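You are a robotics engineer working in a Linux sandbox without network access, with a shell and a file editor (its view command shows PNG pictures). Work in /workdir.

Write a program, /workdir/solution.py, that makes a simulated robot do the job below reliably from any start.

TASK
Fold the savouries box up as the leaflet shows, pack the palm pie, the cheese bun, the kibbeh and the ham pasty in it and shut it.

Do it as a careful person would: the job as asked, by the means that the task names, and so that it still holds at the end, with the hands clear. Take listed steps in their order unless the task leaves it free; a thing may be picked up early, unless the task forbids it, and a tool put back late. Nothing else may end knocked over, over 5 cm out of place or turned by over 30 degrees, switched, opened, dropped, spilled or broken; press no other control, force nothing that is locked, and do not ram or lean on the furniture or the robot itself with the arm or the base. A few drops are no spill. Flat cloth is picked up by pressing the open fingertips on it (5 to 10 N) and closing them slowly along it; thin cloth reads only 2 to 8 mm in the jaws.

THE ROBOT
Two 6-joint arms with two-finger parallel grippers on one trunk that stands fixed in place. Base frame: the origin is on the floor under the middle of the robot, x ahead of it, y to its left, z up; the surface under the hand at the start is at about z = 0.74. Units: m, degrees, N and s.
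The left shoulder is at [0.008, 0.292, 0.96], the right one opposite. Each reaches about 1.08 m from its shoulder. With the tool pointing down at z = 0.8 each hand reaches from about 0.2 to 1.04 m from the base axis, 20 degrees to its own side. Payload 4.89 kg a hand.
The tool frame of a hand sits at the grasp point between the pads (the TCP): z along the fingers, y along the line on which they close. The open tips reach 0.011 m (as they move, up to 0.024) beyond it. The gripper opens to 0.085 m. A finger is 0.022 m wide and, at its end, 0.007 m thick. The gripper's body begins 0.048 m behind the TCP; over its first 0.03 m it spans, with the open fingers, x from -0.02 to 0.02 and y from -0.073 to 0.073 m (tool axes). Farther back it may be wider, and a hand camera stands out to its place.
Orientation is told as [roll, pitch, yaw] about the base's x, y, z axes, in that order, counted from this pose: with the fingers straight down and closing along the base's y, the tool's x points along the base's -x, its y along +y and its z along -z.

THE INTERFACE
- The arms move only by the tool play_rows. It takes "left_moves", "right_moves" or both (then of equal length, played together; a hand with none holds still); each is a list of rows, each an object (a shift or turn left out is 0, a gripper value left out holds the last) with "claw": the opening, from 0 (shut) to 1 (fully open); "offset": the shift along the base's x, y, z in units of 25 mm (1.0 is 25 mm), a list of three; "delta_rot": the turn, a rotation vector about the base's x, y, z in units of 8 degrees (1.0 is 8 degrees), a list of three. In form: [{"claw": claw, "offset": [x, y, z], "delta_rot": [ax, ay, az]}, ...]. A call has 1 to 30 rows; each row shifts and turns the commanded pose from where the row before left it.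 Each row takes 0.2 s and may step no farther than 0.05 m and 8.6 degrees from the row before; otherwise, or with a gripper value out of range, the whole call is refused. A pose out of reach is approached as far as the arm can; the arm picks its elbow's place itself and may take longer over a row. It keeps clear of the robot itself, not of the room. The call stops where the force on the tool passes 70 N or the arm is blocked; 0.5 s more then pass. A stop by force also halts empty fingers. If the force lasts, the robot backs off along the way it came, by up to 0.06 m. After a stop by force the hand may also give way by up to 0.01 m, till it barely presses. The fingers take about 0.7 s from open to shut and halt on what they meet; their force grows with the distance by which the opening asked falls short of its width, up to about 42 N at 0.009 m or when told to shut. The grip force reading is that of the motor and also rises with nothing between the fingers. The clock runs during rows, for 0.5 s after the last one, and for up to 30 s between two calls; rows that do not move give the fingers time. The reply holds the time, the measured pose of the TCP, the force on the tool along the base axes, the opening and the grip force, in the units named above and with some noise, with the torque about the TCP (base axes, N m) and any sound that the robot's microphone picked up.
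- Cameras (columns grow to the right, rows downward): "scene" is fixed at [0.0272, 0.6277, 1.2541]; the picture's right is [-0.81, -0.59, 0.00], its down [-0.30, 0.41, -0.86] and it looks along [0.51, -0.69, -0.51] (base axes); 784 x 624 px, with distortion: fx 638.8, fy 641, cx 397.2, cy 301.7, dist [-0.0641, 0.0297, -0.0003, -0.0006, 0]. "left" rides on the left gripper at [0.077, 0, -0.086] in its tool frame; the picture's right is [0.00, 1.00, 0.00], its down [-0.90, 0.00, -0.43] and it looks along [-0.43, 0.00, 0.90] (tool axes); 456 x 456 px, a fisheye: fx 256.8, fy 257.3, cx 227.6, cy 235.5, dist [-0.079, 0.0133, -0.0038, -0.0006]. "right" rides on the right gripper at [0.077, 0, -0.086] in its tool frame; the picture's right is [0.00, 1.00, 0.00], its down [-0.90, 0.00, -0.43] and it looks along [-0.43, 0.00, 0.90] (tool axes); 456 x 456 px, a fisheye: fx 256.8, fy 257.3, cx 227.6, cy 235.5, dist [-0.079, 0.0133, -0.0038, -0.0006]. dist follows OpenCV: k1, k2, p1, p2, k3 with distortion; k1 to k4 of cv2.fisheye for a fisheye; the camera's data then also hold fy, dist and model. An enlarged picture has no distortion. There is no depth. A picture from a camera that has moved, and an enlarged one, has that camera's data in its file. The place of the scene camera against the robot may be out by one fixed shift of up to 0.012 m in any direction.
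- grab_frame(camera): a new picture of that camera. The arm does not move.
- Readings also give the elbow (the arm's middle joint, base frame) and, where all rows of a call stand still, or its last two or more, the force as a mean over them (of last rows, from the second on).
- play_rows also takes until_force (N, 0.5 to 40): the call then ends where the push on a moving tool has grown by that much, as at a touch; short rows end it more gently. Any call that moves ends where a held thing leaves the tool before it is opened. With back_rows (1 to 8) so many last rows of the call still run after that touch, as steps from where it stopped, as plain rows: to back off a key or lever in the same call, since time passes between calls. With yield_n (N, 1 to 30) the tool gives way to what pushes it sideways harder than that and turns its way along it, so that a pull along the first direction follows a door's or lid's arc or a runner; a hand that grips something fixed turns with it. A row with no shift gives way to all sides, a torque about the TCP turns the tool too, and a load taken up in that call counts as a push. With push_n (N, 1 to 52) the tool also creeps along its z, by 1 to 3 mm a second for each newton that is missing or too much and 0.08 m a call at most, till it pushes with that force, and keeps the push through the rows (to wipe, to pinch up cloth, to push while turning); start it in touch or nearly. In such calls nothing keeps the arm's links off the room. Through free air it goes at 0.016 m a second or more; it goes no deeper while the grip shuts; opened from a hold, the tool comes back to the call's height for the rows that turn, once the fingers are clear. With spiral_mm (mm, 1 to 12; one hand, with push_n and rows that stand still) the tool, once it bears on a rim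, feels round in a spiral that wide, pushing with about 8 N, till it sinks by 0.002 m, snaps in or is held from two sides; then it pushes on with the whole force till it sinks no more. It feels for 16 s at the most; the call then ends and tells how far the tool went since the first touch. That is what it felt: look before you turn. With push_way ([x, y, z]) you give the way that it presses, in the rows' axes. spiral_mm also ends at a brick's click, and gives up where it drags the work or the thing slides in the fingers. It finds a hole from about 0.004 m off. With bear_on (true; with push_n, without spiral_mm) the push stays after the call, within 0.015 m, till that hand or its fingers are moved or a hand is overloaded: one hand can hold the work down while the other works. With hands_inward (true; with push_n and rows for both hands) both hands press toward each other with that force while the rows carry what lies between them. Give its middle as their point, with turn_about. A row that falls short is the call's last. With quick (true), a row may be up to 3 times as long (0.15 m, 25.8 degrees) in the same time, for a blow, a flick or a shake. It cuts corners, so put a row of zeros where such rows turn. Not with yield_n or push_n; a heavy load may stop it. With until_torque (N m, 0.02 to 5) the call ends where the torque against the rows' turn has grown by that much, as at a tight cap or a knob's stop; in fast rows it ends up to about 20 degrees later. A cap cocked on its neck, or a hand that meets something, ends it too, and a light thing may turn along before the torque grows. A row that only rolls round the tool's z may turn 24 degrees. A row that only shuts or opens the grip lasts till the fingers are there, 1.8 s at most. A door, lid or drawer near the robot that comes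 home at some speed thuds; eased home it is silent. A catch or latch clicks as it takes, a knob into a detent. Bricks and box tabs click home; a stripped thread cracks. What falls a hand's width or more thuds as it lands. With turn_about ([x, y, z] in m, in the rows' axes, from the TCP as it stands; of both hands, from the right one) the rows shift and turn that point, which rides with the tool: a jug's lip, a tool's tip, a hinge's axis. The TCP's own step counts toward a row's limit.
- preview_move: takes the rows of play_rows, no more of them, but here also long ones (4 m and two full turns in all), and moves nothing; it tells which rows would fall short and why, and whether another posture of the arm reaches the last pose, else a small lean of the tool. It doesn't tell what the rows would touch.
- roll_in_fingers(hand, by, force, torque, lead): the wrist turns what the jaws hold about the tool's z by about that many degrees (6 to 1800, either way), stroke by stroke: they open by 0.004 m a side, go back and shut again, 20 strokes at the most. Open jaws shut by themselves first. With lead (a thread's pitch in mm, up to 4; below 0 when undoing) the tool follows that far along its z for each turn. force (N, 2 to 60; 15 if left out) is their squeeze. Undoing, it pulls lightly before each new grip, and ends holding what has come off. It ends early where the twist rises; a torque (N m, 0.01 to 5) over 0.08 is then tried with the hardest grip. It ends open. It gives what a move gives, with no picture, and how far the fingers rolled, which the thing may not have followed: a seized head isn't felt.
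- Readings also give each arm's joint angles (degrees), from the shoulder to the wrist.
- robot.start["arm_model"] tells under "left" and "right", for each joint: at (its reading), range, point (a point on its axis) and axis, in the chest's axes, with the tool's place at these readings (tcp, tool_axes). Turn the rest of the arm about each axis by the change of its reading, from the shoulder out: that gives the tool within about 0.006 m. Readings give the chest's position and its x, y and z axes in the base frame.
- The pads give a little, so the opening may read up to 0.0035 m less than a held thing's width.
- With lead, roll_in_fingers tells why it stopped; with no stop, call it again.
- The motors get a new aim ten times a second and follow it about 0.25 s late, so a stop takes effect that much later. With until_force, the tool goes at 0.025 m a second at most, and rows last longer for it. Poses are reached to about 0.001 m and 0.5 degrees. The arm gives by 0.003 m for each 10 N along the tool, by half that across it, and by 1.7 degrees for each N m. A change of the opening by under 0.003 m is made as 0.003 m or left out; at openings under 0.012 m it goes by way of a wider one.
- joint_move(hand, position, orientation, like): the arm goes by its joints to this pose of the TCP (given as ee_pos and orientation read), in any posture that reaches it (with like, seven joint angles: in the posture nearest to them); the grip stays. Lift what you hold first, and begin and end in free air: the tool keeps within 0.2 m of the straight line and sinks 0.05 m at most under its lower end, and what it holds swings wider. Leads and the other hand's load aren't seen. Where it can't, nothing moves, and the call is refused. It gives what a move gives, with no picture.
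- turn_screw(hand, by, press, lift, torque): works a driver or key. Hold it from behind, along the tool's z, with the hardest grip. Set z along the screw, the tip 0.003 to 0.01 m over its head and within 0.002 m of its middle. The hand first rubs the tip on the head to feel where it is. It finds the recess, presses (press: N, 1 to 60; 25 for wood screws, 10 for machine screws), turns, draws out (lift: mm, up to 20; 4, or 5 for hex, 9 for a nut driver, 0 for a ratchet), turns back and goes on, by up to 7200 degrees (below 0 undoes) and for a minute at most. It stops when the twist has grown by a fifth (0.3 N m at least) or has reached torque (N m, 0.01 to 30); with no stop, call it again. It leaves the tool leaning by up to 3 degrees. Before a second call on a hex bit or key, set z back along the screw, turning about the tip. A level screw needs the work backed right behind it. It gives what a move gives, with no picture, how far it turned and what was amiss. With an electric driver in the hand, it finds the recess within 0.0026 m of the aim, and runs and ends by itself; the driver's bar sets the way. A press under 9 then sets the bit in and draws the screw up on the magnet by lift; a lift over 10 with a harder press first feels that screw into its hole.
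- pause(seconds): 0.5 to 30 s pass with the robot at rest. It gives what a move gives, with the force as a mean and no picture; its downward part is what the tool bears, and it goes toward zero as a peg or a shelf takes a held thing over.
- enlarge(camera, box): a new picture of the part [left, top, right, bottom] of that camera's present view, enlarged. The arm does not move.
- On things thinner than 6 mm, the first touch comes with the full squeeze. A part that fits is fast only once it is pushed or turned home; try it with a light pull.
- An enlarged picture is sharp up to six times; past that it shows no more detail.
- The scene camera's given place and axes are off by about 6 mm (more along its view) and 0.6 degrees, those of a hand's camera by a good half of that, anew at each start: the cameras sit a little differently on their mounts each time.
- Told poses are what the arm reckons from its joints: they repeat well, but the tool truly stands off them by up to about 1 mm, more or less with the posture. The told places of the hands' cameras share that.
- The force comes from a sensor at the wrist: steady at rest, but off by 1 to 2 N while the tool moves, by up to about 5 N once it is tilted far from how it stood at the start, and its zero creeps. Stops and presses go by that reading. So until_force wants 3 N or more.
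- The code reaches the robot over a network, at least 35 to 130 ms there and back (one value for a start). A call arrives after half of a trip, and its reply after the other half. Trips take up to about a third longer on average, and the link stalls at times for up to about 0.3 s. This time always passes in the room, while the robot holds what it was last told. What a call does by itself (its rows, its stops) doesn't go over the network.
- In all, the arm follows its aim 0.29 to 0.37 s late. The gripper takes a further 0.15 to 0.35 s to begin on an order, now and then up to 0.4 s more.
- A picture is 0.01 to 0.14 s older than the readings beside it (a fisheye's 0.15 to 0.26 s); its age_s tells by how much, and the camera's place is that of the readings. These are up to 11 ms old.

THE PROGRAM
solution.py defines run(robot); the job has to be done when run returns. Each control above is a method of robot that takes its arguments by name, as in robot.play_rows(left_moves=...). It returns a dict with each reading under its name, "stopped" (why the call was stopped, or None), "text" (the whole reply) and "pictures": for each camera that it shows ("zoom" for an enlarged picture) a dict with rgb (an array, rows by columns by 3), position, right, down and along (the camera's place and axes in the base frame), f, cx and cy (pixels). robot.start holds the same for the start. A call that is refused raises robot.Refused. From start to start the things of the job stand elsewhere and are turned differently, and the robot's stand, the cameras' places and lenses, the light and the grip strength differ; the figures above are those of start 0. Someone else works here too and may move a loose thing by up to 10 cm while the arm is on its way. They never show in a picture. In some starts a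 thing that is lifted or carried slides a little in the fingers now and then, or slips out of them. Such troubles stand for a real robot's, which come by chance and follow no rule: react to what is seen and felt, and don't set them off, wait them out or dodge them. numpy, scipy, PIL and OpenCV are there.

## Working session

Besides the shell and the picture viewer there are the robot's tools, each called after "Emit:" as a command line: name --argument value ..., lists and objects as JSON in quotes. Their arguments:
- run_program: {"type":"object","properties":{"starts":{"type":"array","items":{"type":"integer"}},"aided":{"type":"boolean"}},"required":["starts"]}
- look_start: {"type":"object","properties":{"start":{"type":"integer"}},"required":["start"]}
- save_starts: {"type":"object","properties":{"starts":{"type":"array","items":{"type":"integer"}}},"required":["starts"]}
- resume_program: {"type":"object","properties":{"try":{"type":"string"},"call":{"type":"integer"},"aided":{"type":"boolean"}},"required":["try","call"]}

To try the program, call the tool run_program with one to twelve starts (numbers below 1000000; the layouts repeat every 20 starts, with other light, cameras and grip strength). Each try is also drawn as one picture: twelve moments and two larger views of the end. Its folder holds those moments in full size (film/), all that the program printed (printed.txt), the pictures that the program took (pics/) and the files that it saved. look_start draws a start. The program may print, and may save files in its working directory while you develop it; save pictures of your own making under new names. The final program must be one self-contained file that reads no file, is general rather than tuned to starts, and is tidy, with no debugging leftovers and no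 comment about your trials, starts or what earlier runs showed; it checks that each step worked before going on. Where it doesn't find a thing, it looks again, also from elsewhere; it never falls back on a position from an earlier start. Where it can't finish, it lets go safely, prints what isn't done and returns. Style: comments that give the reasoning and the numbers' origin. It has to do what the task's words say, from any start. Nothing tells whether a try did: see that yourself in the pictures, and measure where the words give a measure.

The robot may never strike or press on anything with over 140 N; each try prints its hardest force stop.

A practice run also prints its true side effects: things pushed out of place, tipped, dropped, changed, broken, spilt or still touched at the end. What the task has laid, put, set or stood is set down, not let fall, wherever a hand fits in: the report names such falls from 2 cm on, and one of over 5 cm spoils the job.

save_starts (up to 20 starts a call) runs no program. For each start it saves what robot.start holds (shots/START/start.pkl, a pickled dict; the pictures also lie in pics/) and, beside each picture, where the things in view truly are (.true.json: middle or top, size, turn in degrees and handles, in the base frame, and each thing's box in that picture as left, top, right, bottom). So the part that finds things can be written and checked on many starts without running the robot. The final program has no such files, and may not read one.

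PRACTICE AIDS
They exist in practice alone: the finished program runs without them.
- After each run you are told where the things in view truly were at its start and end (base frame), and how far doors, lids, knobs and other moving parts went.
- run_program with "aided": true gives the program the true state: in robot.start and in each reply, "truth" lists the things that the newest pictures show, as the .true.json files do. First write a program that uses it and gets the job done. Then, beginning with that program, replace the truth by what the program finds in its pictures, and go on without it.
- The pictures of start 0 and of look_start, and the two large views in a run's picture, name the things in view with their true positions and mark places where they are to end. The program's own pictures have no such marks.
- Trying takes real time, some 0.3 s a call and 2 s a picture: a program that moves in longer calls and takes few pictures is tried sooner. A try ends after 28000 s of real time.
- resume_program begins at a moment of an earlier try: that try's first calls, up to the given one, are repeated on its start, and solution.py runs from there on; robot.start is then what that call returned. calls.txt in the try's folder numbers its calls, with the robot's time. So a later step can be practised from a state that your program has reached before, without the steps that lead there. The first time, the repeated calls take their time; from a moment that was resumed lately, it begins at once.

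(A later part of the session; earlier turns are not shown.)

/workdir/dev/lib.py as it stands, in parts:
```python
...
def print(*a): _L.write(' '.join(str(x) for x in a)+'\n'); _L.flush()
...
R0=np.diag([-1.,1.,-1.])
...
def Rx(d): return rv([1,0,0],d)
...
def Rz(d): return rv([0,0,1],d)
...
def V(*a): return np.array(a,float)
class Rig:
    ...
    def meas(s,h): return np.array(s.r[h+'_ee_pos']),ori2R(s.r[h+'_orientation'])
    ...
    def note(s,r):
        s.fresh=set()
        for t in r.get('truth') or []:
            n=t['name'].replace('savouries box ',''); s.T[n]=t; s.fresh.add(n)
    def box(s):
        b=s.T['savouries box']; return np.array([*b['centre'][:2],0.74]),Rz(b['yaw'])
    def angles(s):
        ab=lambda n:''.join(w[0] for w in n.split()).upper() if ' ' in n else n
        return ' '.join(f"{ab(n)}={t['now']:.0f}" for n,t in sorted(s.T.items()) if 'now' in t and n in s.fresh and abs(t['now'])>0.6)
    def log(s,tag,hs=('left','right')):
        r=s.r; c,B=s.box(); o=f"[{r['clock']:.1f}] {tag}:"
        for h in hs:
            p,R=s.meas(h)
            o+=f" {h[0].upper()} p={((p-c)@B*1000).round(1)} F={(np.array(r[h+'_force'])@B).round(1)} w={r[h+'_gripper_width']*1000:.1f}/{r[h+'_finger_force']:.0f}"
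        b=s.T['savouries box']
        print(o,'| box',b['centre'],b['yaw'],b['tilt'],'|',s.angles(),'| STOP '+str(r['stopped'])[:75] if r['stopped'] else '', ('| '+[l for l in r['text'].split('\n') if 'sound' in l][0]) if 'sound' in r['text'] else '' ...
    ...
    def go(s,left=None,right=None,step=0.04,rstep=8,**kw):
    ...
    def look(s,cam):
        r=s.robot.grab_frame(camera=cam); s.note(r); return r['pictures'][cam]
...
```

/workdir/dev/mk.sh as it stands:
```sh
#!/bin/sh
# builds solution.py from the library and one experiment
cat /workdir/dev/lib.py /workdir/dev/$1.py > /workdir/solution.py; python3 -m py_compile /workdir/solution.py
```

Emit:
run_program --starts '[1]' --aided true

```text
start 1: the program ran to its end; ended at 61 s after 34 calls; force stops 0; side effects: pp box is still touched; picture: runs/005_start1/film.png
truly, at the start (base frame, m): savouries box middle [0.422, 0.183, 0.741], turned -4.0 degrees; palm pie middle [0.463, -0.229, 0.758], turned 45.0 degrees; savouries box inside top [0.422, 0.185, 0.743], turned -4.0 degrees; cheese bun middle [0.523, -0.17, 0.758], turned 45.0 degrees; kibbeh middle [0.404, -0.169, 0.758], turned 125.0 degrees; ham pasty middle [0.464, -0.11, 0.755], turned 145.0 degrees; savouries box leaflet middle [0.73, 0.177, 0.873], turned -88.0 degrees; savouries box right back ear middle [0.537, 0.284, 0.741], turned to 0.0 degrees (shut 90.0, open 0.0); savouries box right side middle [0.53, 0.176, 0.741], turned to -0.0 degrees (shut 90.0, open 0.0); savouries box right lid wing middle [0.533, 0.391, 0.741], turned to 0.0 degrees (shut 90.0, open 0.0); small baking tray middle [0.464, -0.169, 0.744], turned 45.0 degrees; savouries box right front ear middle [0.523, 0.069, 0.741], turned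 to -0.0 degrees (shut 90.0, open 0.0); savouries box back wall middle [0.429, 0.291, 0.741], turned to -0.0 degrees (shut 90.0, open 0.0); savouries box lid middle [0.435, 0.394, 0.741], turned to 0.0 degrees (shut 90.0, open 0.0); savouries box front wall middle [0.416, 0.075, 0.741], turned to -0.0 degrees (shut 90.0, open 0.0); savouries box wall top middle [0.414, 0.045, 0.741], turned to -0.0 degrees (shut 90.0, open 0.0)
truly, at the end (base frame, m): savouries box middle [0.424, 0.184, 0.742], turned -4.0 degrees; palm pie middle [0.463, -0.229, 0.758], turned 45.0 degrees; savouries box inside top [0.424, 0.186, 0.743], turned -4.0 degrees; cheese bun middle [0.523, -0.17, 0.758], turned 45.0 degrees; kibbeh middle [0.404, -0.169, 0.758], turned 125.0 degrees; ham pasty middle [0.464, -0.11, 0.755], turned 145.0 degrees; savouries box left side middle [0.316, 0.192, 0.741], turned to -0.0 degrees (shut 90.0, open 0.0); savouries box front wall middle [0.416, 0.076, 0.742], turned to 0.0 degrees (shut 90.0, open 0.0); savouries box right side middle [0.532, 0.176, 0.742], turned to 0.0 degrees (shut 90.0, open 0.0); savouries box right front ear middle [0.524, 0.069, 0.742], turned to -0.0 degrees (shut 90.0, open 0.0); savouries box wall top middle [0.414, 0.046, 0.742], turned to -0.0 degrees (shut 90.0, open 0.0); savouries box left back ear middle [0.324, 0.299, 0.742], turned to 0.0 degrees (shut 90.0, open 0.0); savouries box inner wall middle [0.412, 0.017, 0.742], turned to -0.0 degrees (shut 90.0, open 0.0); savouries box left front ear middle [0.308, 0.085, 0.742], turned to 0.0 degrees (shut 90.0, open 0.0); savouries box back wall middle [0.432, 0.292, 0.741], turned to -0.0 degrees (shut 90.0, open 0.0); savouries box right back ear middle [0.54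, 0.283, 0.742], turned to 0.0 degrees (shut 90.0, open 0.0)
truly, parts that move: savouries box right back ear turns from 90 (shut) to 0 (open) degrees: 0 at the start, 0 to 0 on the way, 0 at the end; savouries box right side turns from 90 (shut) to 0 (open) degrees: -0 at the start, -0 to -0 on the way, 0 at the end; savouries box right lid wing turns from 90 (shut) to 0 (open) degrees: 0 at the start, 0 to 0 on the way, 0 at the end; savouries box right front ear turns from 90 (shut) to 0 (open) degrees: -0 at the start, -0 to -0 on the way, -0 at the end; savouries box back wall turns from 90 (shut) to 0 (open) degrees: -0 at the start, -0 to -0 on the way, -0 at the end; savouries box lid turns from 90 (shut) to 0 (open) degrees: 0 at the start, 0 to 0 on the way, 0 at the end; savouries box front wall turns from 90 (shut) to 0 (open) degrees: -0 at the start, -0 to -0 on the way, 0 at the end; savouries box wall top turns from 90 (shut) to 0 (open) degrees: -0 at the start, -0 to -0 on the way, -0 at the end
```

```bash
cd /workdir; d=$(ls -d runs/* | tail -1); cat $d/log.txt
```

```text
[-0.2588  0.25   -0.933 ]
[4.6] a: L p=[-150.9   29.3   35.4] F=[-0.1 -0.   0.2] w=0.0/26 R p=[ 39.5 -49.9  30.1] F=[ 0.4 -0.4  0.1] w=0.0/27 | box [0.422, 0.183, 0.741] -4.0 0 |   
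[6.0] hold: L p=[-151.7   29.2   25.9] F=[-0.3 -0.5  0. ] w=0.0/27 R p=[ 39.6 -49.8  26.9] F=[-2.4 -3.9 14.1] w=0.0/23 | box [0.422, 0.183, 0.741] -4.0 0 |   
[8.0] edge: L p=[-146.    28.5   25.4] F=[-0.7 -0.2  0. ] w=0.0/27 R p=[ 38.1 -50.7  27.1] F=[ 1.1 -0.4  1.4] w=0.0/23 | box [0.424, 0.184, 0.741] -4.0 0 |  | STOP stopped in row 6 (left hand): the force on the tool changed by as much as w 
[9.0] edge+: L p=[-145.3   29.    24.4] F=[-0.9 -0.5  0.2] w=0.0/27 R p=[ 38.  -50.7  27.1] F=[ 0.6 -0.2  1.3] w=0.0/23 | box [0.424, 0.184, 0.741] -4.0 0 |   
[10.1] a3: L p=[-145.6   29.1   27.5] F=[-0.3 -0.2 -0.7] w=0.0/27 | box [0.424, 0.184, 0.742] -4.0 0 |   
[11.1] a6: L p=[-145.4   29.1   30.7] F=[-0.5 -0.1 -0.4] w=0.0/27 | box [0.424, 0.184, 0.742] -4.0 0 |   
[12.3] a10: L p=[-144.4   29.1   34.1] F=[-0.7 -0.2 -0.5] w=0.0/26 | box [0.424, 0.184, 0.741] -4.0 0 |   
[13.5] a15: L p=[-143.2   28.5   38.7] F=[-0.7 -0.  -1.1] w=0.0/26 | box [0.424, 0.184, 0.741] -4.0 0 |   
[14.7] a20: L p=[-142.7   29.5   42.8] F=[-0.8 -0.1 -0.5] w=0.0/27 | box [0.424, 0.184, 0.741] -4.0 0 |   
[16.3] a30: L p=[-137.9   28.8   51.2] F=[-1.  -0.7 -0.5] w=0.0/26 | box [0.424, 0.184, 0.742] -4.0 0 |   
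[18.1] a45: L p=[-129.    29.1   62.5] F=[-1.1  0.  -0.3] w=0.0/26 | box [0.424, 0.184, 0.742] -4.0 0 |   
[18.1] x: L p=[-129.    29.1   62.5] F=[-1.1  0.  -0.3] w=0.0/26 R p=[ 38.  -50.7  27.1] F=[ 0.7 -0.5  0.9] w=0.0/23 | box [0.424, 0.184, 0.742] -4.0 0 |   
[20.3] x-92.5: L p=[-95.9  28.7  61.6] F=[-1.3 -0.4 -0.7] w=0.0/26 | box [0.424, 0.184, 0.742] -4.0 0 |   
[21.9] back: L p=[-131.6   28.9   61.9] F=[-0.   0.2 -0.4] w=0.0/27 | box [0.424, 0.184, 0.742] -4.0 0 |   
[21.9]   after 3 s: | box [0.424, 0.184, 0.742] -4.0 0 |   
[28.2] x-80: L p=[-83.   29.4  61.5] F=[-0.8 -0.3 -0.6] w=0.0/26 | box [0.424, 0.184, 0.741] -4.0 0 |   
[30.0] back: L p=[-132.    29.    61.7] F=[-0.2  0.5 -0.7] w=0.0/27 | box [0.424, 0.184, 0.742] -4.0 0 |   
[30.0]   after 3 s: | box [0.424, 0.184, 0.742] -4.0 0 |   
[36.5] x-70: L p=[-73.8  29.1  61.8] F=[-0.9 -0.2 -0.3] w=0.0/27 | box [0.424, 0.184, 0.742] -4.0 0 |   
[38.5] back: L p=[-132.2   29.    61.9] F=[-0.4 -0.3 -0.9] w=0.0/26 | box [0.424, 0.184, 0.742] -4.0 0 |   
[38.5]   after 3 s: | box [0.424, 0.184, 0.742] -4.0 0 |   
[45.4] x-60: L p=[-62.8  28.8  61.6] F=[-0.9 -0.7 -0.1] w=0.0/27 | box [0.424, 0.184, 0.742] -4.0 0 |   
[47.6] back: L p=[-132.5   29.1   62. ] F=[ 0.3 -0.4 -0.4] w=0.0/27 | box [0.424, 0.184, 0.741] -4.0 0 |   
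[47.6]   after 3 s: | box [0.424, 0.184, 0.742] -4.0 0 |   
[55.0] x-50: L p=[-53.8  28.8  61.8] F=[-0.8 -0.1 -0.2] w=0.0/26 | box [0.424, 0.184, 0.741] -4.0 0 |   
[57.4] back: L p=[-132.2   28.6   61.7] F=[ 0.  -0.7 -0.6] w=0.0/27 | box [0.424, 0.184, 0.742] -4.0 0 |   
[57.4]   after 3 s: | box [0.424, 0.184, 0.741] -4.0 0 |   
```

```bash
cd /workdir; cat > dev/e2.py <<'E'
def run(robot):
    g=Rig(robot); c,B=g.box()
    W=lambda x,y,z:c+B@V(x,y,z)/1000
    def tip(x,y,z,R,claw=None):
        Q=B@R@R0
        return (W(x,y,z)-Q[:,2]*0.0242,Q,claw)
    g.go(left=[tip(-160,30,60,np.eye(3),0)],right=[tip(40,-50,60,np.eye(3),0)])
    g.go(left=[tip(-152,30,10,np.eye(3))],right=[tip(40,-50,6,np.eye(3))]); g.log('a')
    g.go(right=[(None,None)]*3,push_n=20,bear_on=True); g.log('hold'); print(g.r['text'][-300:])
    g.go(left=[tip(-152,30,0,np.eye(3))],step=0.004); g.log('down')
    g.look('scene')
    g.go(left=[tip(-140,30,0,np.eye(3))],step=0.002,until_force=4); g.log('edge'); print(g.r['text'][-300:])
    p=(g.meas('left')[0]-c)@B*1000; x0=p[0]
    g.go(left=[tip(x0+2,30,0,np.eye(3))],step=0.002); g.log('edge+')
    L=53.4
    for a in (3,6,10,15,20,30,45):
        g.go(left=[tip(x0+2+L*(1-np.cos(np.radians(a))),30,0+L*np.sin(np.radians(a)),np.eye(3))],step=0.003); g.log(f'a{a}',['left'])
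    g.look('scene'); g.log('x')
    for xx in (-92.5,-80,-70,-60,-50):
        g.go(left=[tip(xx-1.5,30,38,np.eye(3))],step=0.006); g.log(f'x{xx}',['left'])
        g.go(left=[tip(-130,30,38,np.eye(3))],step=0.01); g.log(f'back',['left'])
        robot.pause(seconds=3); g.look('scene'); g.log('  after 3 s',[])
E
dev/mk.sh e2
```

```text
(no output)
```

Emit:
run_program --starts '[1]' --aided true

```text
start 1: the program ran to its end; ended at 65 s after 35 calls; force stops 0; side effects: pp box is still touched; picture: runs/006_start1/film.png
truly, at the start (base frame, m): savouries box middle [0.422, 0.183, 0.741], turned -4.0 degrees; palm pie middle [0.463, -0.229, 0.758], turned 45.0 degrees; savouries box inside top [0.422, 0.185, 0.743], turned -4.0 degrees; cheese bun middle [0.523, -0.17, 0.758], turned 45.0 degrees; kibbeh middle [0.404, -0.169, 0.758], turned 125.0 degrees; ham pasty middle [0.464, -0.11, 0.755], turned 145.0 degrees; savouries box leaflet middle [0.73, 0.177, 0.873], turned -88.0 degrees; savouries box right back ear middle [0.537, 0.284, 0.741], turned to 0.0 degrees (shut 90.0, open 0.0); savouries box right side middle [0.53, 0.176, 0.741], turned to -0.0 degrees (shut 90.0, open 0.0); savouries box right lid wing middle [0.533, 0.391, 0.741], turned to 0.0 degrees (shut 90.0, open 0.0); small baking tray middle [0.464, -0.169, 0.744], turned 45.0 degrees; savouries box right front ear middle [0.523, 0.069, 0.741], turned to -0.0 degrees (shut 90.0, open 0.0); savouries box back wall middle [0.429, 0.291, 0.741], turned to -0.0 degrees (shut 90.0, open 0.0); savouries box lid middle [0.435, 0.394, 0.741], turned to 0.0 degrees (shut 90.0, open 0.0); savouries box front wall middle [0.416, 0.075, 0.741], turned to -0.0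 degrees (shut 90.0, open 0.0); savouries box wall top middle [0.414, 0.045, 0.741], turned to -0.0 degrees (shut 90.0, open 0.0)
truly, at the end (base frame, m): savouries box middle [0.424, 0.184, 0.741], turned -4.0 degrees; palm pie middle [0.463, -0.229, 0.758], turned 45.0 degrees; savouries box inside top [0.424, 0.186, 0.743], turned -4.0 degrees; cheese bun middle [0.523, -0.17, 0.758], turned 45.0 degrees; kibbeh middle [0.404, -0.169, 0.758], turned 125.0 degrees; ham pasty middle [0.464, -0.11, 0.755], turned 145.0 degrees; savouries box left side middle [0.316, 0.192, 0.742], turned to 1.3 degrees (shut 90.0, open 0.0); savouries box front wall middle [0.417, 0.076, 0.741], turned to 0.0 degrees (shut 90.0, open 0.0); savouries box right side middle [0.532, 0.177, 0.741], turned to 0.0 degrees (shut 90.0, open 0.0); savouries box right front ear middle [0.524, 0.07, 0.742], turned to 0.0 degrees (shut 90.0, open 0.0); savouries box wall top middle [0.415, 0.047, 0.742], turned to -0.0 degrees (shut 90.0, open 0.0); savouries box left back ear middle [0.323, 0.299, 0.742], turned to 0.0 degrees (shut 90.0, open 0.0); savouries box inner wall middle [0.413, 0.017, 0.742], turned to -0.0 degrees (shut 90.0, open 0.0); savouries box left front ear middle [0.309, 0.084, 0.742], turned to 0.0 degrees (shut 90.0, open 0.0); savouries box back wall middle [0.431, 0.292, 0.741], turned to 0.0 degrees (shut 90.0, open 0.0); savouries box right back ear middle [0.539, 0.284, 0.742], turned to 0.0 degrees (shut 90.0, open 0.0)
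truly, parts that move: savouries box right back ear turns from 90 (shut) to 0 (open) degrees: 0 at the start, 0 to 0 on the way, 0 at the end; savouries box right side turns from 90 (shut) to 0 (open) degrees: -0 at the start, -0 to -0 on the way, 0 at the end; savouries box right lid wing turns from 90 (shut) to 0 (open) degrees: 0 at the start, 0 to 0 on the way, 0 at the end; savouries box right front ear turns from 90 (shut) to 0 (open) degrees: -0 at the start, -0 to -0 on the way, 0 at the end; savouries box back wall turns from 90 (shut) to 0 (open) degrees: -0 at the start, -0 to -0 on the way, 0 at the end; savouries box lid turns from 90 (shut) to 0 (open) degrees: 0 at the start, 0 to 0 on the way, 0 at the end; savouries box front wall turns from 90 (shut) to 0 (open) degrees: -0 at the start, -0 to -0 on the way, 0 at the end; savouries box wall top turns from 90 (shut) to 0 (open) degrees: -0 at the start, -0 to -0 on the way, -0 at the end
```

```bash
cd /workdir; d=$(ls -d runs/* | tail -1); cat $d/log.txt
```

```text
[4.6] a: L p=[-150.8   29.6   35.2] F=[-0.2 -0.   0.1] w=0.0/26 R p=[ 39.4 -49.4  30.7] F=[ 0.8 -0.2  0.6] w=0.0/27 | box [0.422, 0.183, 0.741] -4.0 0 |   
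[6.0] hold: L p=[-151.7   29.4   35. ] F=[-0.4 -0.2  0.2] w=0.0/27 R p=[ 39.5 -49.4  26.7] F=[-4.  -6.2 23.2] w=0.0/23 | box [0.422, 0.183, 0.741] -4.0 0 |   
nger_force: 23.4
right_joint angles: [42.8, 41.5, 0.0, 92.1, 133.8, 89.9, 46.6]
right_elbow: [0.2619, -0.224, 1.278]
right joints allow a turn about the tool's z of: [120.0, -220.0]
chest position: [-0.0005, -0.0001, 0.96]
chest axes: [[1.0, 0.0, 0.0004], [0.0, 1.0, 0.0002], [-0.0004, -0.0002, 1.0]]
[7.4] down: L p=[-151.9   29.2   25.2] F=[-0.1 -0.   0.2] w=0.0/27 R p=[ 39.5 -49.3  26.8] F=[-3.3 -5.2 19.9] w=0.0/23 | box [0.422, 0.183, 0.741] -4.0 0 |   
[9.5] edge: L p=[-145.2   28.5   24.9] F=[-0.4 -0.1 -0.6] w=0.0/26 R p=[ 39.1 -50.2  27. ] F=[-1.3 -4.  19. ] w=0.0/23 | box [0.423, 0.184, 0.741] -4.0 0 |  | STOP stopped in row 6 (left hand): the force on the tool changed by as much as w 
's z of: [180.0, -160.0]
chest position: [-0.0004, 0.0, 0.96]
chest axes: [[1.0, 0.0, 0.0003], [0.0, 1.0, 0.0002], [-0.0003, -0.0002, 1.0]]
stopped in row 6 (left hand): the force on the tool changed by as much as was asked; the commanded pose now lies on the row's line, as far along as the tool got
[10.7] edge+: L p=[-145.4   28.9   24.3] F=[-3.1 -0.9 -0.6] w=0.0/23 R p=[ 38.2 -50.1  27. ] F=[-1.1 -3.6 18.8] w=0.0/24 | box [0.424, 0.184, 0.741] -4.0 0 |   
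[11.7] a3: L p=[-145.5   28.8   26.7] F=[-2.6 -0.3 -1.1] w=0.0/23 | box [0.424, 0.184, 0.741] -4.0 0 | LS=2  
[12.7] a6: L p=[-144.4   28.3   29.9] F=[-1.1 -0.3 -0.7] w=0.0/26 | box [0.424, 0.184, 0.741] -4.0 0 | LS=1  
[14.8] a10: L p=[-142.7   29.2   33.5] F=[-0.2  0.2 -0.5] w=0.0/26 | box [0.424, 0.184, 0.741] -4.0 0 | LS=1  
[16.0] a15: L p=[-141.9   29.1   38.1] F=[-0.5 -0.3 -0.7] w=0.0/26 | box [0.424, 0.184, 0.741] -4.0 0 | LS=1  
[17.2] a20: L p=[-140.6   29.8   42.1] F=[-0.8  0.4  0. ] w=0.0/27 | box [0.424, 0.184, 0.741] -4.0 0 | LS=1  
[18.8] a30: L p=[-136.5   29.2   50.9] F=[-0.7 -1.1 -0.6] w=0.0/27 | box [0.424, 0.184, 0.741] -4.0 0 | LS=1  
[20.6] a45: L p=[-127.9   29.7   61.4] F=[-0.7  0.4 -0.8] w=0.0/27 | box [0.424, 0.184, 0.741] -4.0 0 | LS=1  
[20.6] x: L p=[-127.9   29.7   61.4] F=[-0.7  0.4 -0.8] w=0.0/27 R p=[ 38.3 -50.   27. ] F=[-1.1 -3.8 20.6] w=0.0/23 | box [0.424, 0.184, 0.741] -4.0 0 | LS=1  
[22.9] x-92.5: L p=[-95.3  29.4  62.3] F=[-1.2  0.  -0.8] w=0.0/27 | box [0.424, 0.184, 0.741] -4.0 0 | LS=1  
[24.5] back: L p=[-131.5   28.9   61.7] F=[-0.4 -0.2 -0.3] w=0.0/26 | box [0.424, 0.184, 0.741] -4.0 0 | LS=1  
[24.5]   after 3 s: | box [0.424, 0.184, 0.741] -4.0 0 | LS=1  
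[31.0] x-80: L p=[-82.3  28.8  61.8] F=[-0.5 -0.4  0.3] w=0.0/27 | box [0.424, 0.184, 0.741] -4.0 0 | LS=1  
[32.8] back: L p=[-130.6   29.1   61.6] F=[-0.1 -0.3 -0.6] w=0.0/27 | box [0.424, 0.184, 0.741] -4.0 0 | LS=1  
[32.8]   after 3 s: | box [0.424, 0.184, 0.741] -4.0 0 | LS=1  
[39.3] x-70: L p=[-72.8  29.2  62.3] F=[-1.3 -0.6 -0.4] w=0.0/26 | box [0.424, 0.184, 0.741] -4.0 0 | LS=1  
[41.3] back: L p=[-131.5   29.2   62.2] F=[-0.7 -0.  -0.3] w=0.0/27 | box [0.424, 0.184, 0.741] -4.0 0 | LS=1  
[41.3]   after 3 s: | box [0.424, 0.184, 0.741] -4.0 0 | LS=1  
[49.2] x-60: L p=[-63.3  29.5  61.5] F=[-0.8 -0.1  0. ] w=0.0/27 | box [0.424, 0.184, 0.741] -4.0 0 | LS=1  
[51.4] back: L p=[-132.4   28.9   61.5] F=[-0.4 -0.1 -0.4] w=0.0/27 | box [0.424, 0.184, 0.741] -4.0 0 | LS=1  
[51.4]   after 3 s: | box [0.424, 0.184, 0.741] -4.0 0 | LS=1  
[58.7] x-50: L p=[-53.2  28.7  62.2] F=[-0.9 -0.7 -0.8] w=0.0/27 | box [0.424, 0.184, 0.741] -4.0 0 | LS=1  
[61.1] back: L p=[-132.2   28.7   62.3] F=[-0.4 -0.1 -0.4] w=0.0/27 | box [0.424, 0.184, 0.741] -4.0 0 | LS=1  
[61.1]   after 3 s: | box [0.424, 0.184, 0.741] -4.0 0 | LS=1  
```

```bash
cd /workdir; cat > dev/e2.py <<'E'
def run(robot):
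    g=Rig(robot); c,B=g.box()
    W=lambda x,y,z:c+B@V(x,y,z)/1000
    def tip(x,y,z,R,claw=None):
        Q=B@R@R0
        return (W(x,y,z)-Q[:,2]*0.0242,Q,claw)
    g.go(left=[tip(-160,30,60,np.eye(3),0)],right=[tip(40,-50,60,np.eye(3),0)])
    g.go(left=[tip(-152,30,10,np.eye(3))],right=[tip(40,-50,6,np.eye(3))]); g.log('a')
    g.go(right=[(None,None)]*3,push_n=25,bear_on=True); g.log('hold')
    g.go(left=[tip(-149,30,0,np.eye(3))],step=0.004); g.log('down')
    g.look('scene')
    g.go(left=[(None,None)]*3,push_n=6,push_way=(B@V(1,0,0)).tolist()); g.log('edge')
    for i in range(4):
        p=g.cmd['left'][0]
        g.go(left=[(p+V(0,0,0.006),None)],step=0.003,push_n=6,push_way=(B@V(1,0,0)).tolist()); g.log('lift')
        if g.T['left side']['now']>25: break
    g.look('scene'); g.log('x')
    p=(g.meas('left')[0]-c)@B*1000; x0=p[0]
    g.go(left=[tip(x0+4,30,12,np.eye(3))],step=0.006); g.log('under')
    g.go(left=[tip(-120,30,25,np.eye(3))],step=0.006); g.log('under')
    g.go(left=[tip(-145,30,20,np.eye(3))],step=0.01); g.log(f'back',['left'])
    g.go(left=[tip(-120,30,25,np.eye(3))],step=0.006); g.log('under')
    for xx in (-92.5,-80,-70,-60,-50):
        g.go(left=[tip(xx-1.5,30,32,np.eye(3))],step=0.006); g.log(f'x{xx}',['left'])
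        g.go(left=[tip(-130,30,32,np.eye(3))],step=0.01); g.log(f'back',['left'])
        g.note(robot.pause(seconds=3)); g.look('scene'); g.log('  after 3 s',[])
E
dev/mk.sh e2
```

```text
(no output)
```

Emit:
run_program --starts '[1]' --aided true

```text
start 1: the program ran to its end; ended at 63 s after 35 calls; force stops 0; side effects: pp box is still touched; picture: runs/007_start1/film.png
truly, at the start (base frame, m): savouries box middle [0.422, 0.183, 0.741], turned -4.0 degrees; palm pie middle [0.463, -0.229, 0.758], turned 45.0 degrees; savouries box inside top [0.422, 0.185, 0.743], turned -4.0 degrees; cheese bun middle [0.523, -0.17, 0.758], turned 45.0 degrees; kibbeh middle [0.404, -0.169, 0.758], turned 125.0 degrees; ham pasty middle [0.464, -0.11, 0.755], turned 145.0 degrees; savouries box leaflet middle [0.73, 0.177, 0.873], turned -88.0 degrees; savouries box right back ear middle [0.537, 0.284, 0.741], turned to 0.0 degrees (shut 90.0, open 0.0); savouries box right side middle [0.53, 0.176, 0.741], turned to -0.0 degrees (shut 90.0, open 0.0); savouries box right lid wing middle [0.533, 0.391, 0.741], turned to 0.0 degrees (shut 90.0, open 0.0); small baking tray middle [0.464, -0.169, 0.744], turned 45.0 degrees; savouries box right front ear middle [0.523, 0.069, 0.741], turned to -0.0 degrees (shut 90.0, open 0.0); savouries box back wall middle [0.429, 0.291, 0.741], turned to -0.0 degrees (shut 90.0, open 0.0); savouries box lid middle [0.435, 0.394, 0.741], turned to 0.0 degrees (shut 90.0, open 0.0); savouries box front wall middle [0.416, 0.075, 0.741], turned to -0.0 degrees (shut 90.0, open 0.0); savouries box wall top middle [0.414, 0.045, 0.741], turned to -0.0 degrees (shut 90.0, open 0.0)
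truly, at the end (base frame, m): savouries box middle [0.423, 0.184, 0.741], turned -4.0 degrees; palm pie middle [0.463, -0.229, 0.758], turned 45.0 degrees; savouries box inside top [0.424, 0.186, 0.743], turned -4.0 degrees; cheese bun middle [0.523, -0.17, 0.758], turned 45.0 degrees; kibbeh middle [0.404, -0.169, 0.758], turned 125.0 degrees; ham pasty middle [0.464, -0.11, 0.755], turned 145.0 degrees; savouries box left side middle [0.315, 0.191, 0.742], turned to 1.2 degrees (shut 90.0, open 0.0); savouries box front wall middle [0.417, 0.076, 0.741], turned to 0.0 degrees (shut 90.0, open 0.0); savouries box right side middle [0.531, 0.178, 0.741], turned to 0.0 degrees (shut 90.0, open 0.0); savouries box right front ear middle [0.525, 0.07, 0.742], turned to 0.0 degrees (shut 90.0, open 0.0); savouries box left back ear middle [0.322, 0.298, 0.742], turned to -0.0 degrees (shut 90.0, open 0.0); savouries box wall top middle [0.415, 0.046, 0.742], turned to -0.0 degrees (shut 90.0, open 0.0); savouries box inner wall middle [0.413, 0.017, 0.742], turned to -0.0 degrees (shut 90.0, open 0.0); savouries box left front ear middle [0.309, 0.084, 0.742], turned to -0.0 degrees (shut 90.0, open 0.0); savouries box back wall middle [0.43, 0.292, 0.741], turned to 0.0 degrees (shut 90.0, open 0.0); savouries box right back ear middle [0.538, 0.285, 0.742], turned to 0.0 degrees (shut 90.0, open 0.0)
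truly, parts that move: savouries box right back ear turns from 90 (shut) to 0 (open) degrees: 0 at the start, 0 to 0 on the way, 0 at the end; savouries box right side turns from 90 (shut) to 0 (open) degrees: -0 at the start, -0 to -0 on the way, 0 at the end; savouries box right lid wing turns from 90 (shut) to 0 (open) degrees: 0 at the start, 0 to 0 on the way, 0 at the end; savouries box right front ear turns from 90 (shut) to 0 (open) degrees: -0 at the start, -0 to -0 on the way, 0 at the end; savouries box back wall turns from 90 (shut) to 0 (open) degrees: -0 at the start, -0 to -0 on the way, 0 at the end; savouries box lid turns from 90 (shut) to 0 (open) degrees: 0 at the start, 0 to 0 on the way, 0 at the end; savouries box front wall turns from 90 (shut) to 0 (open) degrees: -0 at the start, -0 to -0 on the way, 0 at the end; savouries box wall top turns from 90 (shut) to 0 (open) degrees: -0 at the start, -0 to -0 on the way, -0 at the end
```

```bash
cd /workdir; d=$(ls -d runs/* | tail -1); cat $d/log.txt
```

```text
[4.6] a: L p=[-150.9   29.5   35.3] F=[-0.2 -0.   0.3] w=0.0/26 R p=[ 39.2 -49.5  30.6] F=[ 0.7 -0.5  0.8] w=0.0/27 | box [0.422, 0.183, 0.741] -4.0 0 |   
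[6.0] hold: L p=[-152.1   29.4   34.7] F=[-0.4 -0.2  0.2] w=0.0/27 R p=[ 39.5 -49.6  26.6] F=[-4.3 -6.7 25.8] w=0.0/23 | box [0.422, 0.183, 0.741] -4.0 0 |   
[7.4] down: L p=[-148.6   28.9   25.3] F=[-0.4  0.2  0.3] w=0.0/26 R p=[ 39.5 -49.5  26.6] F=[-4.3 -6.4 25.8] w=0.0/23 | box [0.422, 0.183, 0.741] -4.0 0 |   
[8.9] edge: L p=[-144.6   29.3   24.7] F=[-3.1 -0.   0.2] w=0.0/23 R p=[ 39.5 -49.5  26.6] F=[-4.1 -6.2 26. ] w=0.0/23 | box [0.422, 0.183, 0.741] -4.0 0 |   
[10.1] lift: L p=[-143.8   29.3   31. ] F=[-0.2 -0.3 -0.6] w=0.0/27 R p=[ 38.7 -49.4  26.6] F=[-4.2 -6.7 26.2] w=0.0/23 | box [0.423, 0.183, 0.741] -4.0 0 | LS=1  
[11.3] lift: L p=[-140.    29.2   37.3] F=[-0.5 -0.5 -0.6] w=0.0/27 R p=[ 38.7 -49.3  26.6] F=[-4.5 -6.5 26. ] w=0.0/23 | box [0.423, 0.183, 0.741] -4.0 0 | LS=1  
[12.5] lift: L p=[-137.2   27.9   43. ] F=[-0.8 -0.1 -0.3] w=0.0/26 R p=[ 38.8 -50.3  26.6] F=[-4.2 -6.4 25.8] w=0.0/23 | box [0.423, 0.184, 0.741] -4.0 0 | LS=1  
[13.7] lift: L p=[-133.7   28.2   49.1] F=[-0.5 -0.  -1.1] w=0.0/27 R p=[ 38.9 -50.3  26.6] F=[-4.3 -6.3 26.1] w=0.0/23 | box [0.423, 0.184, 0.741] -4.0 0 | LS=1  
[13.7] x: L p=[-133.7   28.2   49.1] F=[-0.5 -0.  -1.1] w=0.0/27 R p=[ 38.9 -50.3  26.6] F=[-4.3 -6.3 26.1] w=0.0/23 | box [0.423, 0.184, 0.741] -4.0 0 | LS=1  
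[15.2] under: L p=[-130.8   29.3   36.4] F=[ 0.1  0.2 -0.3] w=0.0/27 R p=[ 38.9 -50.2  26.6] F=[-4.4 -6.1 26.2] w=0.0/23 | box [0.423, 0.184, 0.741] -4.0 0 | LS=1  
[16.6] under: L p=[-121.7   28.7   48.7] F=[-0.6 -0.  -0.6] w=0.0/27 R p=[ 38.9 -50.2  26.6] F=[-3.9 -6.3 25.8] w=0.0/23 | box [0.423, 0.184, 0.741] -4.0 0 | LS=1  
[18.1] back: L p=[-146.9   28.3   44.1] F=[-0.1 -0.   0. ] w=0.0/26 | box [0.423, 0.184, 0.741] -4.0 0 | LS=1  
[19.9] under: L p=[-121.9   29.1   48.9] F=[-1.1 -0.6  0.1] w=0.0/27 R p=[ 39.  -50.1  26.6] F=[-3.9 -5.9 25.8] w=0.0/23 | box [0.423, 0.184, 0.741] -4.0 0 | LS=1  
[21.7] x-92.5: L p=[-95.5  29.   56.3] F=[-1.  -0.5 -0.5] w=0.0/26 | box [0.423, 0.184, 0.741] -4.0 0 | LS=1  
[23.3] back: L p=[-131.9   28.8   56. ] F=[ 0.   0.  -0.5] w=0.0/26 | box [0.423, 0.184, 0.741] -4.0 0 | LS=1  
[23.3]   after 3 s: | box [0.423, 0.184, 0.741] -4.0 0 | LS=1  
[29.6] x-80: L p=[-83.   28.6  55.8] F=[-0.9 -0.9 -0.5] w=0.0/26 | box [0.423, 0.184, 0.741] -4.0 0 | LS=1  
[31.4] back: L p=[-131.2   28.9   55.9] F=[ 0.7  0.1 -0.5] w=0.0/27 | box [0.423, 0.184, 0.741] -4.0 0 | LS=1  
[31.4]   after 3 s: | box [0.423, 0.184, 0.741] -4.0 0 | LS=1  
[37.9] x-70: L p=[-73.6  29.2  56.3] F=[-0.4  0.3 -0.4] w=0.0/26 | box [0.423, 0.184, 0.741] -4.0 0 | LS=1  
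[39.9] back: L p=[-131.6   28.8   56. ] F=[ 0.2  0.1 -0.3] w=0.0/27 | box [0.423, 0.184, 0.741] -4.0 0 | LS=1  
[39.9]   after 3 s: | box [0.423, 0.184, 0.741] -4.0 0 | LS=1  
[46.9] x-60: L p=[-63.   29.3  55.9] F=[-1.1  0.  -0.7] w=0.0/27 | box [0.423, 0.184, 0.741] -4.0 0 | LS=1  
[49.1] back: L p=[-131.7   28.8   55.7] F=[-0.2 -0.3 -0.4] w=0.0/26 | box [0.423, 0.184, 0.741] -4.0 0 | LS=1  
[49.1]   after 3 s: | box [0.423, 0.184, 0.741] -4.0 0 | LS=1  
[56.4] x-50: L p=[-53.6  29.   56.4] F=[-1.4 -0.2 -0.4] w=0.0/26 | box [0.423, 0.184, 0.741] -4.0 0 | LS=1  
[58.8] back: L p=[-131.7   29.    55.9] F=[ 0.  -0.5 -0.6] w=0.0/26 | box [0.423, 0.184, 0.741] -4.0 0 | LS=1  
[58.8]   after 3 s: | box [0.423, 0.184, 0.741] -4.0 0 | LS=1  
```

```bash
cd /workdir; cat >> dev/lib.py <<'E'
    def fix(s):
        s.c,s.B=s.box()
    def W(s,x,y,z): return s.c+s.B@V(x,y,z)/1000
    def at(s,x,y,z,R=np.eye(3),claw=None,off=(0,0,24.2)):
        Q=s.B@R@R0
        return (s.W(x,y,z)-Q@V(*off)/1000,Q,claw)
    def pt(s,h,off=(0,0,24.2)):
        p,Q=s.meas(h); return (p+Q@V(*off)/1000-s.c)@s.B*1000
    def F(s,h): return np.array(s.r[h+'_force'])@s.B
    def ang(s,n): return s.T[n]['now']
    def mini(s,tag,h,off=(0,0,24.2)):
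        b=s.T['savouries box']
        print(tag,s.pt(h,off).round(1),s.F(h).round(1),s.angles(),'| box',((V(*b['centre'])-s.c)@s.B*1000).round(0),b['yaw'],b['tilt'] or '','STOP '+s.r['stopped'][:70] if s.r['stopped'] else '',*[l for l in s.r['text'].split('\n') if 'sound' in l or 'click' in l])
    def still(s,h,n=2,**kw): return s.go(**{h:[(None,None)]*n},**kw)
    def rel(s,h,d,**kw): return s.go(**{h:[(s.cmd[h][0]+s.B@V(*d)/1000,None)]},**kw)
E
cat > dev/e3.py <<'E'
def run(robot):
    g=Rig(robot); g.fix(); I=np.eye(3)
    g.go(left=[g.at(-160,30,60,I,0)],right=[g.at(50,-50,60,I,0)])
    g.go(right=[g.at(50,-50,6)])
    g.still('right',3,push_n=30,bear_on=True)
    g.look('scene')
    way=(g.B@V(1,0,0)).tolist()
    for name,R,claw,off in (('narrow',I,0,(-11,0,24.2)),('pad',Rz(90)@Rx(8),0.6,(0,25.5,19))):
        g.go(left=[g.at(-145,30,30,R,claw,off)]); g.still('left',3); g.go(left=[g.at(-141,30,6,R,claw,off)])
        g.go(left=[g.at(-141,30,-6,R,claw,off)],step=0.002,until_force=3); g.mini(name+' table','left',off)
        g.rel('left',(0,0,0.5)); 
        g.rel('left',(12,0,0),step=0.002,until_force=3); g.mini('edge','left',off)
        g.rel('left',(4,0,0),step=0.002); g.mini('press','left',off)
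        for i in range(7):
            g.rel('left',(0.5+0.1*i,0,1.5),step=0.002); g.mini('  up','left',off)
            if g.F('left')[0]>-1.5 and g.ang('left side')<3: break
        if g.ang('left side')>6:
            g.rel('left',(-8,0,0)); g.mini('off','left',off)
            g.go(left=[g.at(-145,30,40,R,claw,off)]); g.go(left=[g.at(-125,30,40,R,claw,off)]); g.go(left=[g.at(-125,30,3,R,claw,off)]); g.mini('flat','left',off)
        g.rel('left',(0,0,30)); g.mini('end','left',off)
    print(time.time())
E
dev/mk.sh e3
```

```text
(no output)
```

Emit:
run_program --starts '[1]' --aided true

```text
start 1: the program ran to its end; ended at 35 s after 26 calls; force stops 0; side effects: pp box is still touched; picture: runs/008_start1/film.png
truly, at the start (base frame, m): savouries box middle [0.422, 0.183, 0.741], turned -4.0 degrees; palm pie middle [0.463, -0.229, 0.758], turned 45.0 degrees; savouries box inside top [0.422, 0.185, 0.743], turned -4.0 degrees; cheese bun middle [0.523, -0.17, 0.758], turned 45.0 degrees; kibbeh middle [0.404, -0.169, 0.758], turned 125.0 degrees; ham pasty middle [0.464, -0.11, 0.755], turned 145.0 degrees; savouries box leaflet middle [0.73, 0.177, 0.873], turned -88.0 degrees; savouries box right back ear middle [0.537, 0.284, 0.741], turned to 0.0 degrees (shut 90.0, open 0.0); savouries box right side middle [0.53, 0.176, 0.741], turned to -0.0 degrees (shut 90.0, open 0.0); savouries box right lid wing middle [0.533, 0.391, 0.741], turned to 0.0 degrees (shut 90.0, open 0.0); small baking tray middle [0.464, -0.169, 0.744], turned 45.0 degrees; savouries box right front ear middle [0.523, 0.069, 0.741], turned to -0.0 degrees (shut 90.0, open 0.0); savouries box back wall middle [0.429, 0.291, 0.741], turned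 to -0.0 degrees (shut 90.0, open 0.0); savouries box lid middle [0.435, 0.394, 0.741], turned to 0.0 degrees (shut 90.0, open 0.0); savouries box front wall middle [0.416, 0.075, 0.741], turned to -0.0 degrees (shut 90.0, open 0.0); savouries box wall top middle [0.414, 0.045, 0.741], turned to -0.0 degrees (shut 90.0, open 0.0)
truly, at the end (base frame, m): savouries box middle [0.425, 0.185, 0.741], turned -4.0 degrees; palm pie middle [0.463, -0.229, 0.758], turned 45.0 degrees; savouries box inside top [0.426, 0.186, 0.743], turned -4.0 degrees; cheese bun middle [0.523, -0.17, 0.758], turned 45.0 degrees; kibbeh middle [0.404, -0.169, 0.758], turned 125.0 degrees; ham pasty middle [0.464, -0.11, 0.755], turned 145.0 degrees; savouries box left side middle [0.318, 0.193, 0.741], turned to -0.0 degrees (shut 90.0, open 0.0); savouries box front wall middle [0.417, 0.077, 0.742], turned to 0.0 degrees (shut 90.0, open 0.0); savouries box right side middle [0.533, 0.176, 0.742], turned to 0.0 degrees (shut 90.0, open 0.0); savouries box right front ear middle [0.525, 0.069, 0.742], turned to 0.0 degrees (shut 90.0, open 0.0); savouries box left back ear middle [0.326, 0.3, 0.742], turned to 0.0 degrees (shut 90.0, open 0.0); savouries box wall top middle [0.415, 0.047, 0.742], turned to -0.0 degrees (shut 90.0, open 0.0); savouries box inner wall middle [0.412, 0.018, 0.742], turned to -0.0 degrees (shut 90.0, open 0.0); savouries box back wall middle [0.434, 0.293, 0.741], turned to 0.0 degrees (shut 90.0, open 0.0); savouries box left front ear middle [0.309, 0.086, 0.742], turned to 0.0 degrees (shut 90.0, open 0.0); savouries box right back ear middle [0.541, 0.284, 0.742], turned to 0.0 degrees (shut 90.0, open 0.0)
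truly, parts that move: savouries box right back ear turns from 90 (shut) to 0 (open) degrees: 0 at the start, 0 to 0 on the way, 0 at the end; savouries box right side turns from 90 (shut) to 0 (open) degrees: -0 at the start, -0 to -0 on the way, 0 at the end; savouries box right lid wing turns from 90 (shut) to 0 (open) degrees: 0 at the start, 0 to 0 on the way, 0 at the end; savouries box right front ear turns from 90 (shut) to 0 (open) degrees: -0 at the start, -0 to -0 on the way, 0 at the end; savouries box back wall turns from 90 (shut) to 0 (open) degrees: -0 at the start, -0 to -0 on the way, 0 at the end; savouries box lid turns from 90 (shut) to 0 (open) degrees: 0 at the start, 0 to 0 on the way, 0 at the end; savouries box front wall turns from 90 (shut) to 0 (open) degrees: -0 at the start, -0 to -0 on the way, 0 at the end; savouries box wall top turns from 90 (shut) to 0 (open) degrees: -0 at the start, -0 to -0 on the way, -0 at the end
```

```bash
cd /workdir; d=$(ls -d runs/* | tail -1); cat $d/log.txt
```

```text
narrow table [-141.1   29.3   -0.1] [-0.6 -0.3  0.4]  | box [0. 0. 1.] -4.0  STOP stopped in row 6 (left hand): the force on the tool changed by as much
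edge [-133.9   29.6    0.6] [-0.3  0.1 -0.7]  | box [1. 0. 1.] -4.0  STOP stopped in row 6 (left hand): the force on the tool changed by as much
press [-132.9   30.3   -0.4] [-7.6  1.4  0.8]  | box [1. 1. 1.] -4.0  
  up [-132.6   30.6   -0.2] [-6.9  1.7 -0.9]  | box [2. 1. 1.] -4.0  
  up [-132.4   30.7    2. ] [-9.2  2.8 -1.2] LS=3 | box [2. 1. 1.] -4.0  
  up [-132.2   30.5    2.8] [-9.6  2.9 -1. ] LS=4 | box [2. 1. 1.] -4.0  
  up [-130.6   30.6    5.2] [-9.   1.2 -0.2] LS=4 | box [3. 1. 1.] -4.0  
  up [-126.1   29.5    7.5] [-1.  -0.8 -0.3] LS=1 | box [3. 2. 1.] -5.0  
end [-126.1   29.1   37.3] [-1.  -0.7 -0.5] LS=1 | box [3. 2. 1.] -5.0  
pad table [-136.3   29.9    8.3] [-0.5 -0.5  3.1]  | box [3. 2. 1.] -4.0  STOP stopped in row 3 (left hand): the force on the tool changed by as much
edge [-128.2   30.1    9.6] [-0.4 -1.2  3.8]  | box [3. 2. 1.] -4.0  STOP stopped in row 6 (left hand): the force on the tool changed by as much
press [-124.8   29.9    9. ] [-2.1 -1.7  2.4]  | box [3. 2. 1.] -4.0  
  up [-123.8   30.9   10.5] [-1.4 -1.1  1.5]  | box [3. 2. 1.] -4.0  
end [-124.4   30.5   40. ] [-0.2 -0.9 -0.7]  | box [3. 2. 1.] -4.0  
1798444407.7064369
```

```bash
cd /workdir; cat > dev/e3.py <<'E'
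def run(robot):
    g=Rig(robot); g.fix(); I=np.eye(3)
    g.go(left=[g.at(-160,30,60,I,0)],right=[g.at(50,-50,60,I,0)])
    g.go(right=[g.at(50,-50,6)])
    g.still('right',3,push_n=30,bear_on=True)
    g.look('scene')
    for name,R,claw,off in (('pad',Rz(90)@Rx(-8),0.6,(0,25.5,19)),('back',Rz(90),0,(0,-7,24.2)),('narrow',I,0,(-11,0,24.2))):
        g.go(left=[g.at(-145,30,30,R,claw,off)]); g.still('left',1); g.go(left=[g.at(-141,30,6,R,claw,off)])
        g.go(left=[g.at(-141,30,-6,R,claw,off)],step=0.002,until_force=3); g.mini(name+' table','left',off)
        g.rel('left',(16,0,0),step=0.002,until_force=3); g.mini('edge','left',off)
        p=g.cmd['left'][0]; D=lambda x,z:(p+g.B@V(x,0,z)/1000,None)
        g.go(left=[D(4,0),D(4,0),D(4.5,4),D(5.5,9),D(7,14)]); g.mini('  up','left',off)
        g.still('left',3); g.mini('  still','left',off)
        if g.ang('left side')>6:
            g.rel('left',(-8,0,0)); g.mini('off','left',off)
            g.go(left=[g.at(-145,30,40,I,0),g.at(-120,30,40,I,0),g.at(-120,30,3,I,0)]); g.mini('flat','left')
        g.rel('left',(0,0,30)); g.mini('end','left',off)
E
dev/mk.sh e3
```

```text
(no output)
```

Emit:
run_program --starts '[1]' --aided true

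```text
start 1: the program ran to its end; ended at 43 s after 28 calls; force stops 0; side effects: pp box is still touched; picture: runs/009_start1/film.png
truly, at the start (base frame, m): savouries box middle [0.422, 0.183, 0.741], turned -4.0 degrees; palm pie middle [0.463, -0.229, 0.758], turned 45.0 degrees; savouries box inside top [0.422, 0.185, 0.743], turned -4.0 degrees; cheese bun middle [0.523, -0.17, 0.758], turned 45.0 degrees; kibbeh middle [0.404, -0.169, 0.758], turned 125.0 degrees; ham pasty middle [0.464, -0.11, 0.755], turned 145.0 degrees; savouries box leaflet middle [0.73, 0.177, 0.873], turned -88.0 degrees; savouries box right back ear middle [0.537, 0.284, 0.741], turned to 0.0 degrees (shut 90.0, open 0.0); savouries box right side middle [0.53, 0.176, 0.741], turned to -0.0 degrees (shut 90.0, open 0.0); savouries box right lid wing middle [0.533, 0.391, 0.741], turned to 0.0 degrees (shut 90.0, open 0.0); small baking tray middle [0.464, -0.169, 0.744], turned 45.0 degrees; savouries box right front ear middle [0.523, 0.069, 0.741], turned to -0.0 degrees (shut 90.0, open 0.0); savouries box back wall middle [0.429, 0.291, 0.741], turned to -0.0 degrees (shut 90.0, open 0.0); savouries box lid middle [0.435, 0.394, 0.741], turned to 0.0 degrees (shut 90.0, open 0.0); savouries box front wall middle [0.416, 0.075, 0.741], turned to -0.0 degrees (shut 90.0, open 0.0); savouries box wall top middle [0.414, 0.045, 0.741], turned to -0.0 degrees (shut 90.0, open 0.0)
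truly, at the end (base frame, m): savouries box middle [0.423, 0.184, 0.741], turned -3.0 degrees; palm pie middle [0.463, -0.229, 0.758], turned 45.0 degrees; savouries box inside top [0.423, 0.186, 0.743], turned -3.0 degrees; cheese bun middle [0.523, -0.17, 0.758], turned 45.0 degrees; kibbeh middle [0.404, -0.169, 0.758], turned 125.0 degrees; ham pasty middle [0.464, -0.11, 0.755], turned 145.0 degrees; savouries box front wall middle [0.416, 0.076, 0.741], turned to 0.0 degrees (shut 90.0, open 0.0); savouries box left side middle [0.315, 0.19, 0.742], turned to 1.2 degrees (shut 90.0, open 0.0); savouries box right side middle [0.531, 0.177, 0.741], turned to 0.0 degrees (shut 90.0, open 0.0); savouries box right front ear middle [0.524, 0.07, 0.742], turned to 0.0 degrees (shut 90.0, open 0.0); savouries box wall top middle [0.415, 0.046, 0.742], turned to -0.0 degrees (shut 90.0, open 0.0); savouries box left back ear middle [0.322, 0.298, 0.742], turned to -0.0 degrees (shut 90.0, open 0.0); savouries box inner wall middle [0.413, 0.017, 0.742], turned to -0.0 degrees (shut 90.0, open 0.0); savouries box left front ear middle [0.309, 0.083, 0.742], turned to -0.0 degrees (shut 90.0, open 0.0); savouries box back wall middle [0.429, 0.292, 0.741], turned to 0.0 degrees (shut 90.0, open 0.0); savouries box right back ear middle [0.537, 0.285, 0.741], turned to 0.0 degrees (shut 90.0, open 0.0)
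truly, parts that move: savouries box right back ear turns from 90 (shut) to 0 (open) degrees: 0 at the start, 0 to 0 on the way, 0 at the end; savouries box right side turns from 90 (shut) to 0 (open) degrees: -0 at the start, -0 to -0 on the way, 0 at the end; savouries box right lid wing turns from 90 (shut) to 0 (open) degrees: 0 at the start, 0 to 0 on the way, 0 at the end; savouries box right front ear turns from 90 (shut) to 0 (open) degrees: -0 at the start, -0 to -0 on the way, 0 at the end; savouries box back wall turns from 90 (shut) to 0 (open) degrees: -0 at the start, -0 to -0 on the way, 0 at the end; savouries box lid turns from 90 (shut) to 0 (open) degrees: 0 at the start, 0 to 0 on the way, 0 at the end; savouries box front wall turns from 90 (shut) to 0 (open) degrees: -0 at the start, -0 to -0 on the way, 0 at the end; savouries box wall top turns from 90 (shut) to 0 (open) degrees: -0 at the start, -0 to -0 on the way, -0 at the end
```

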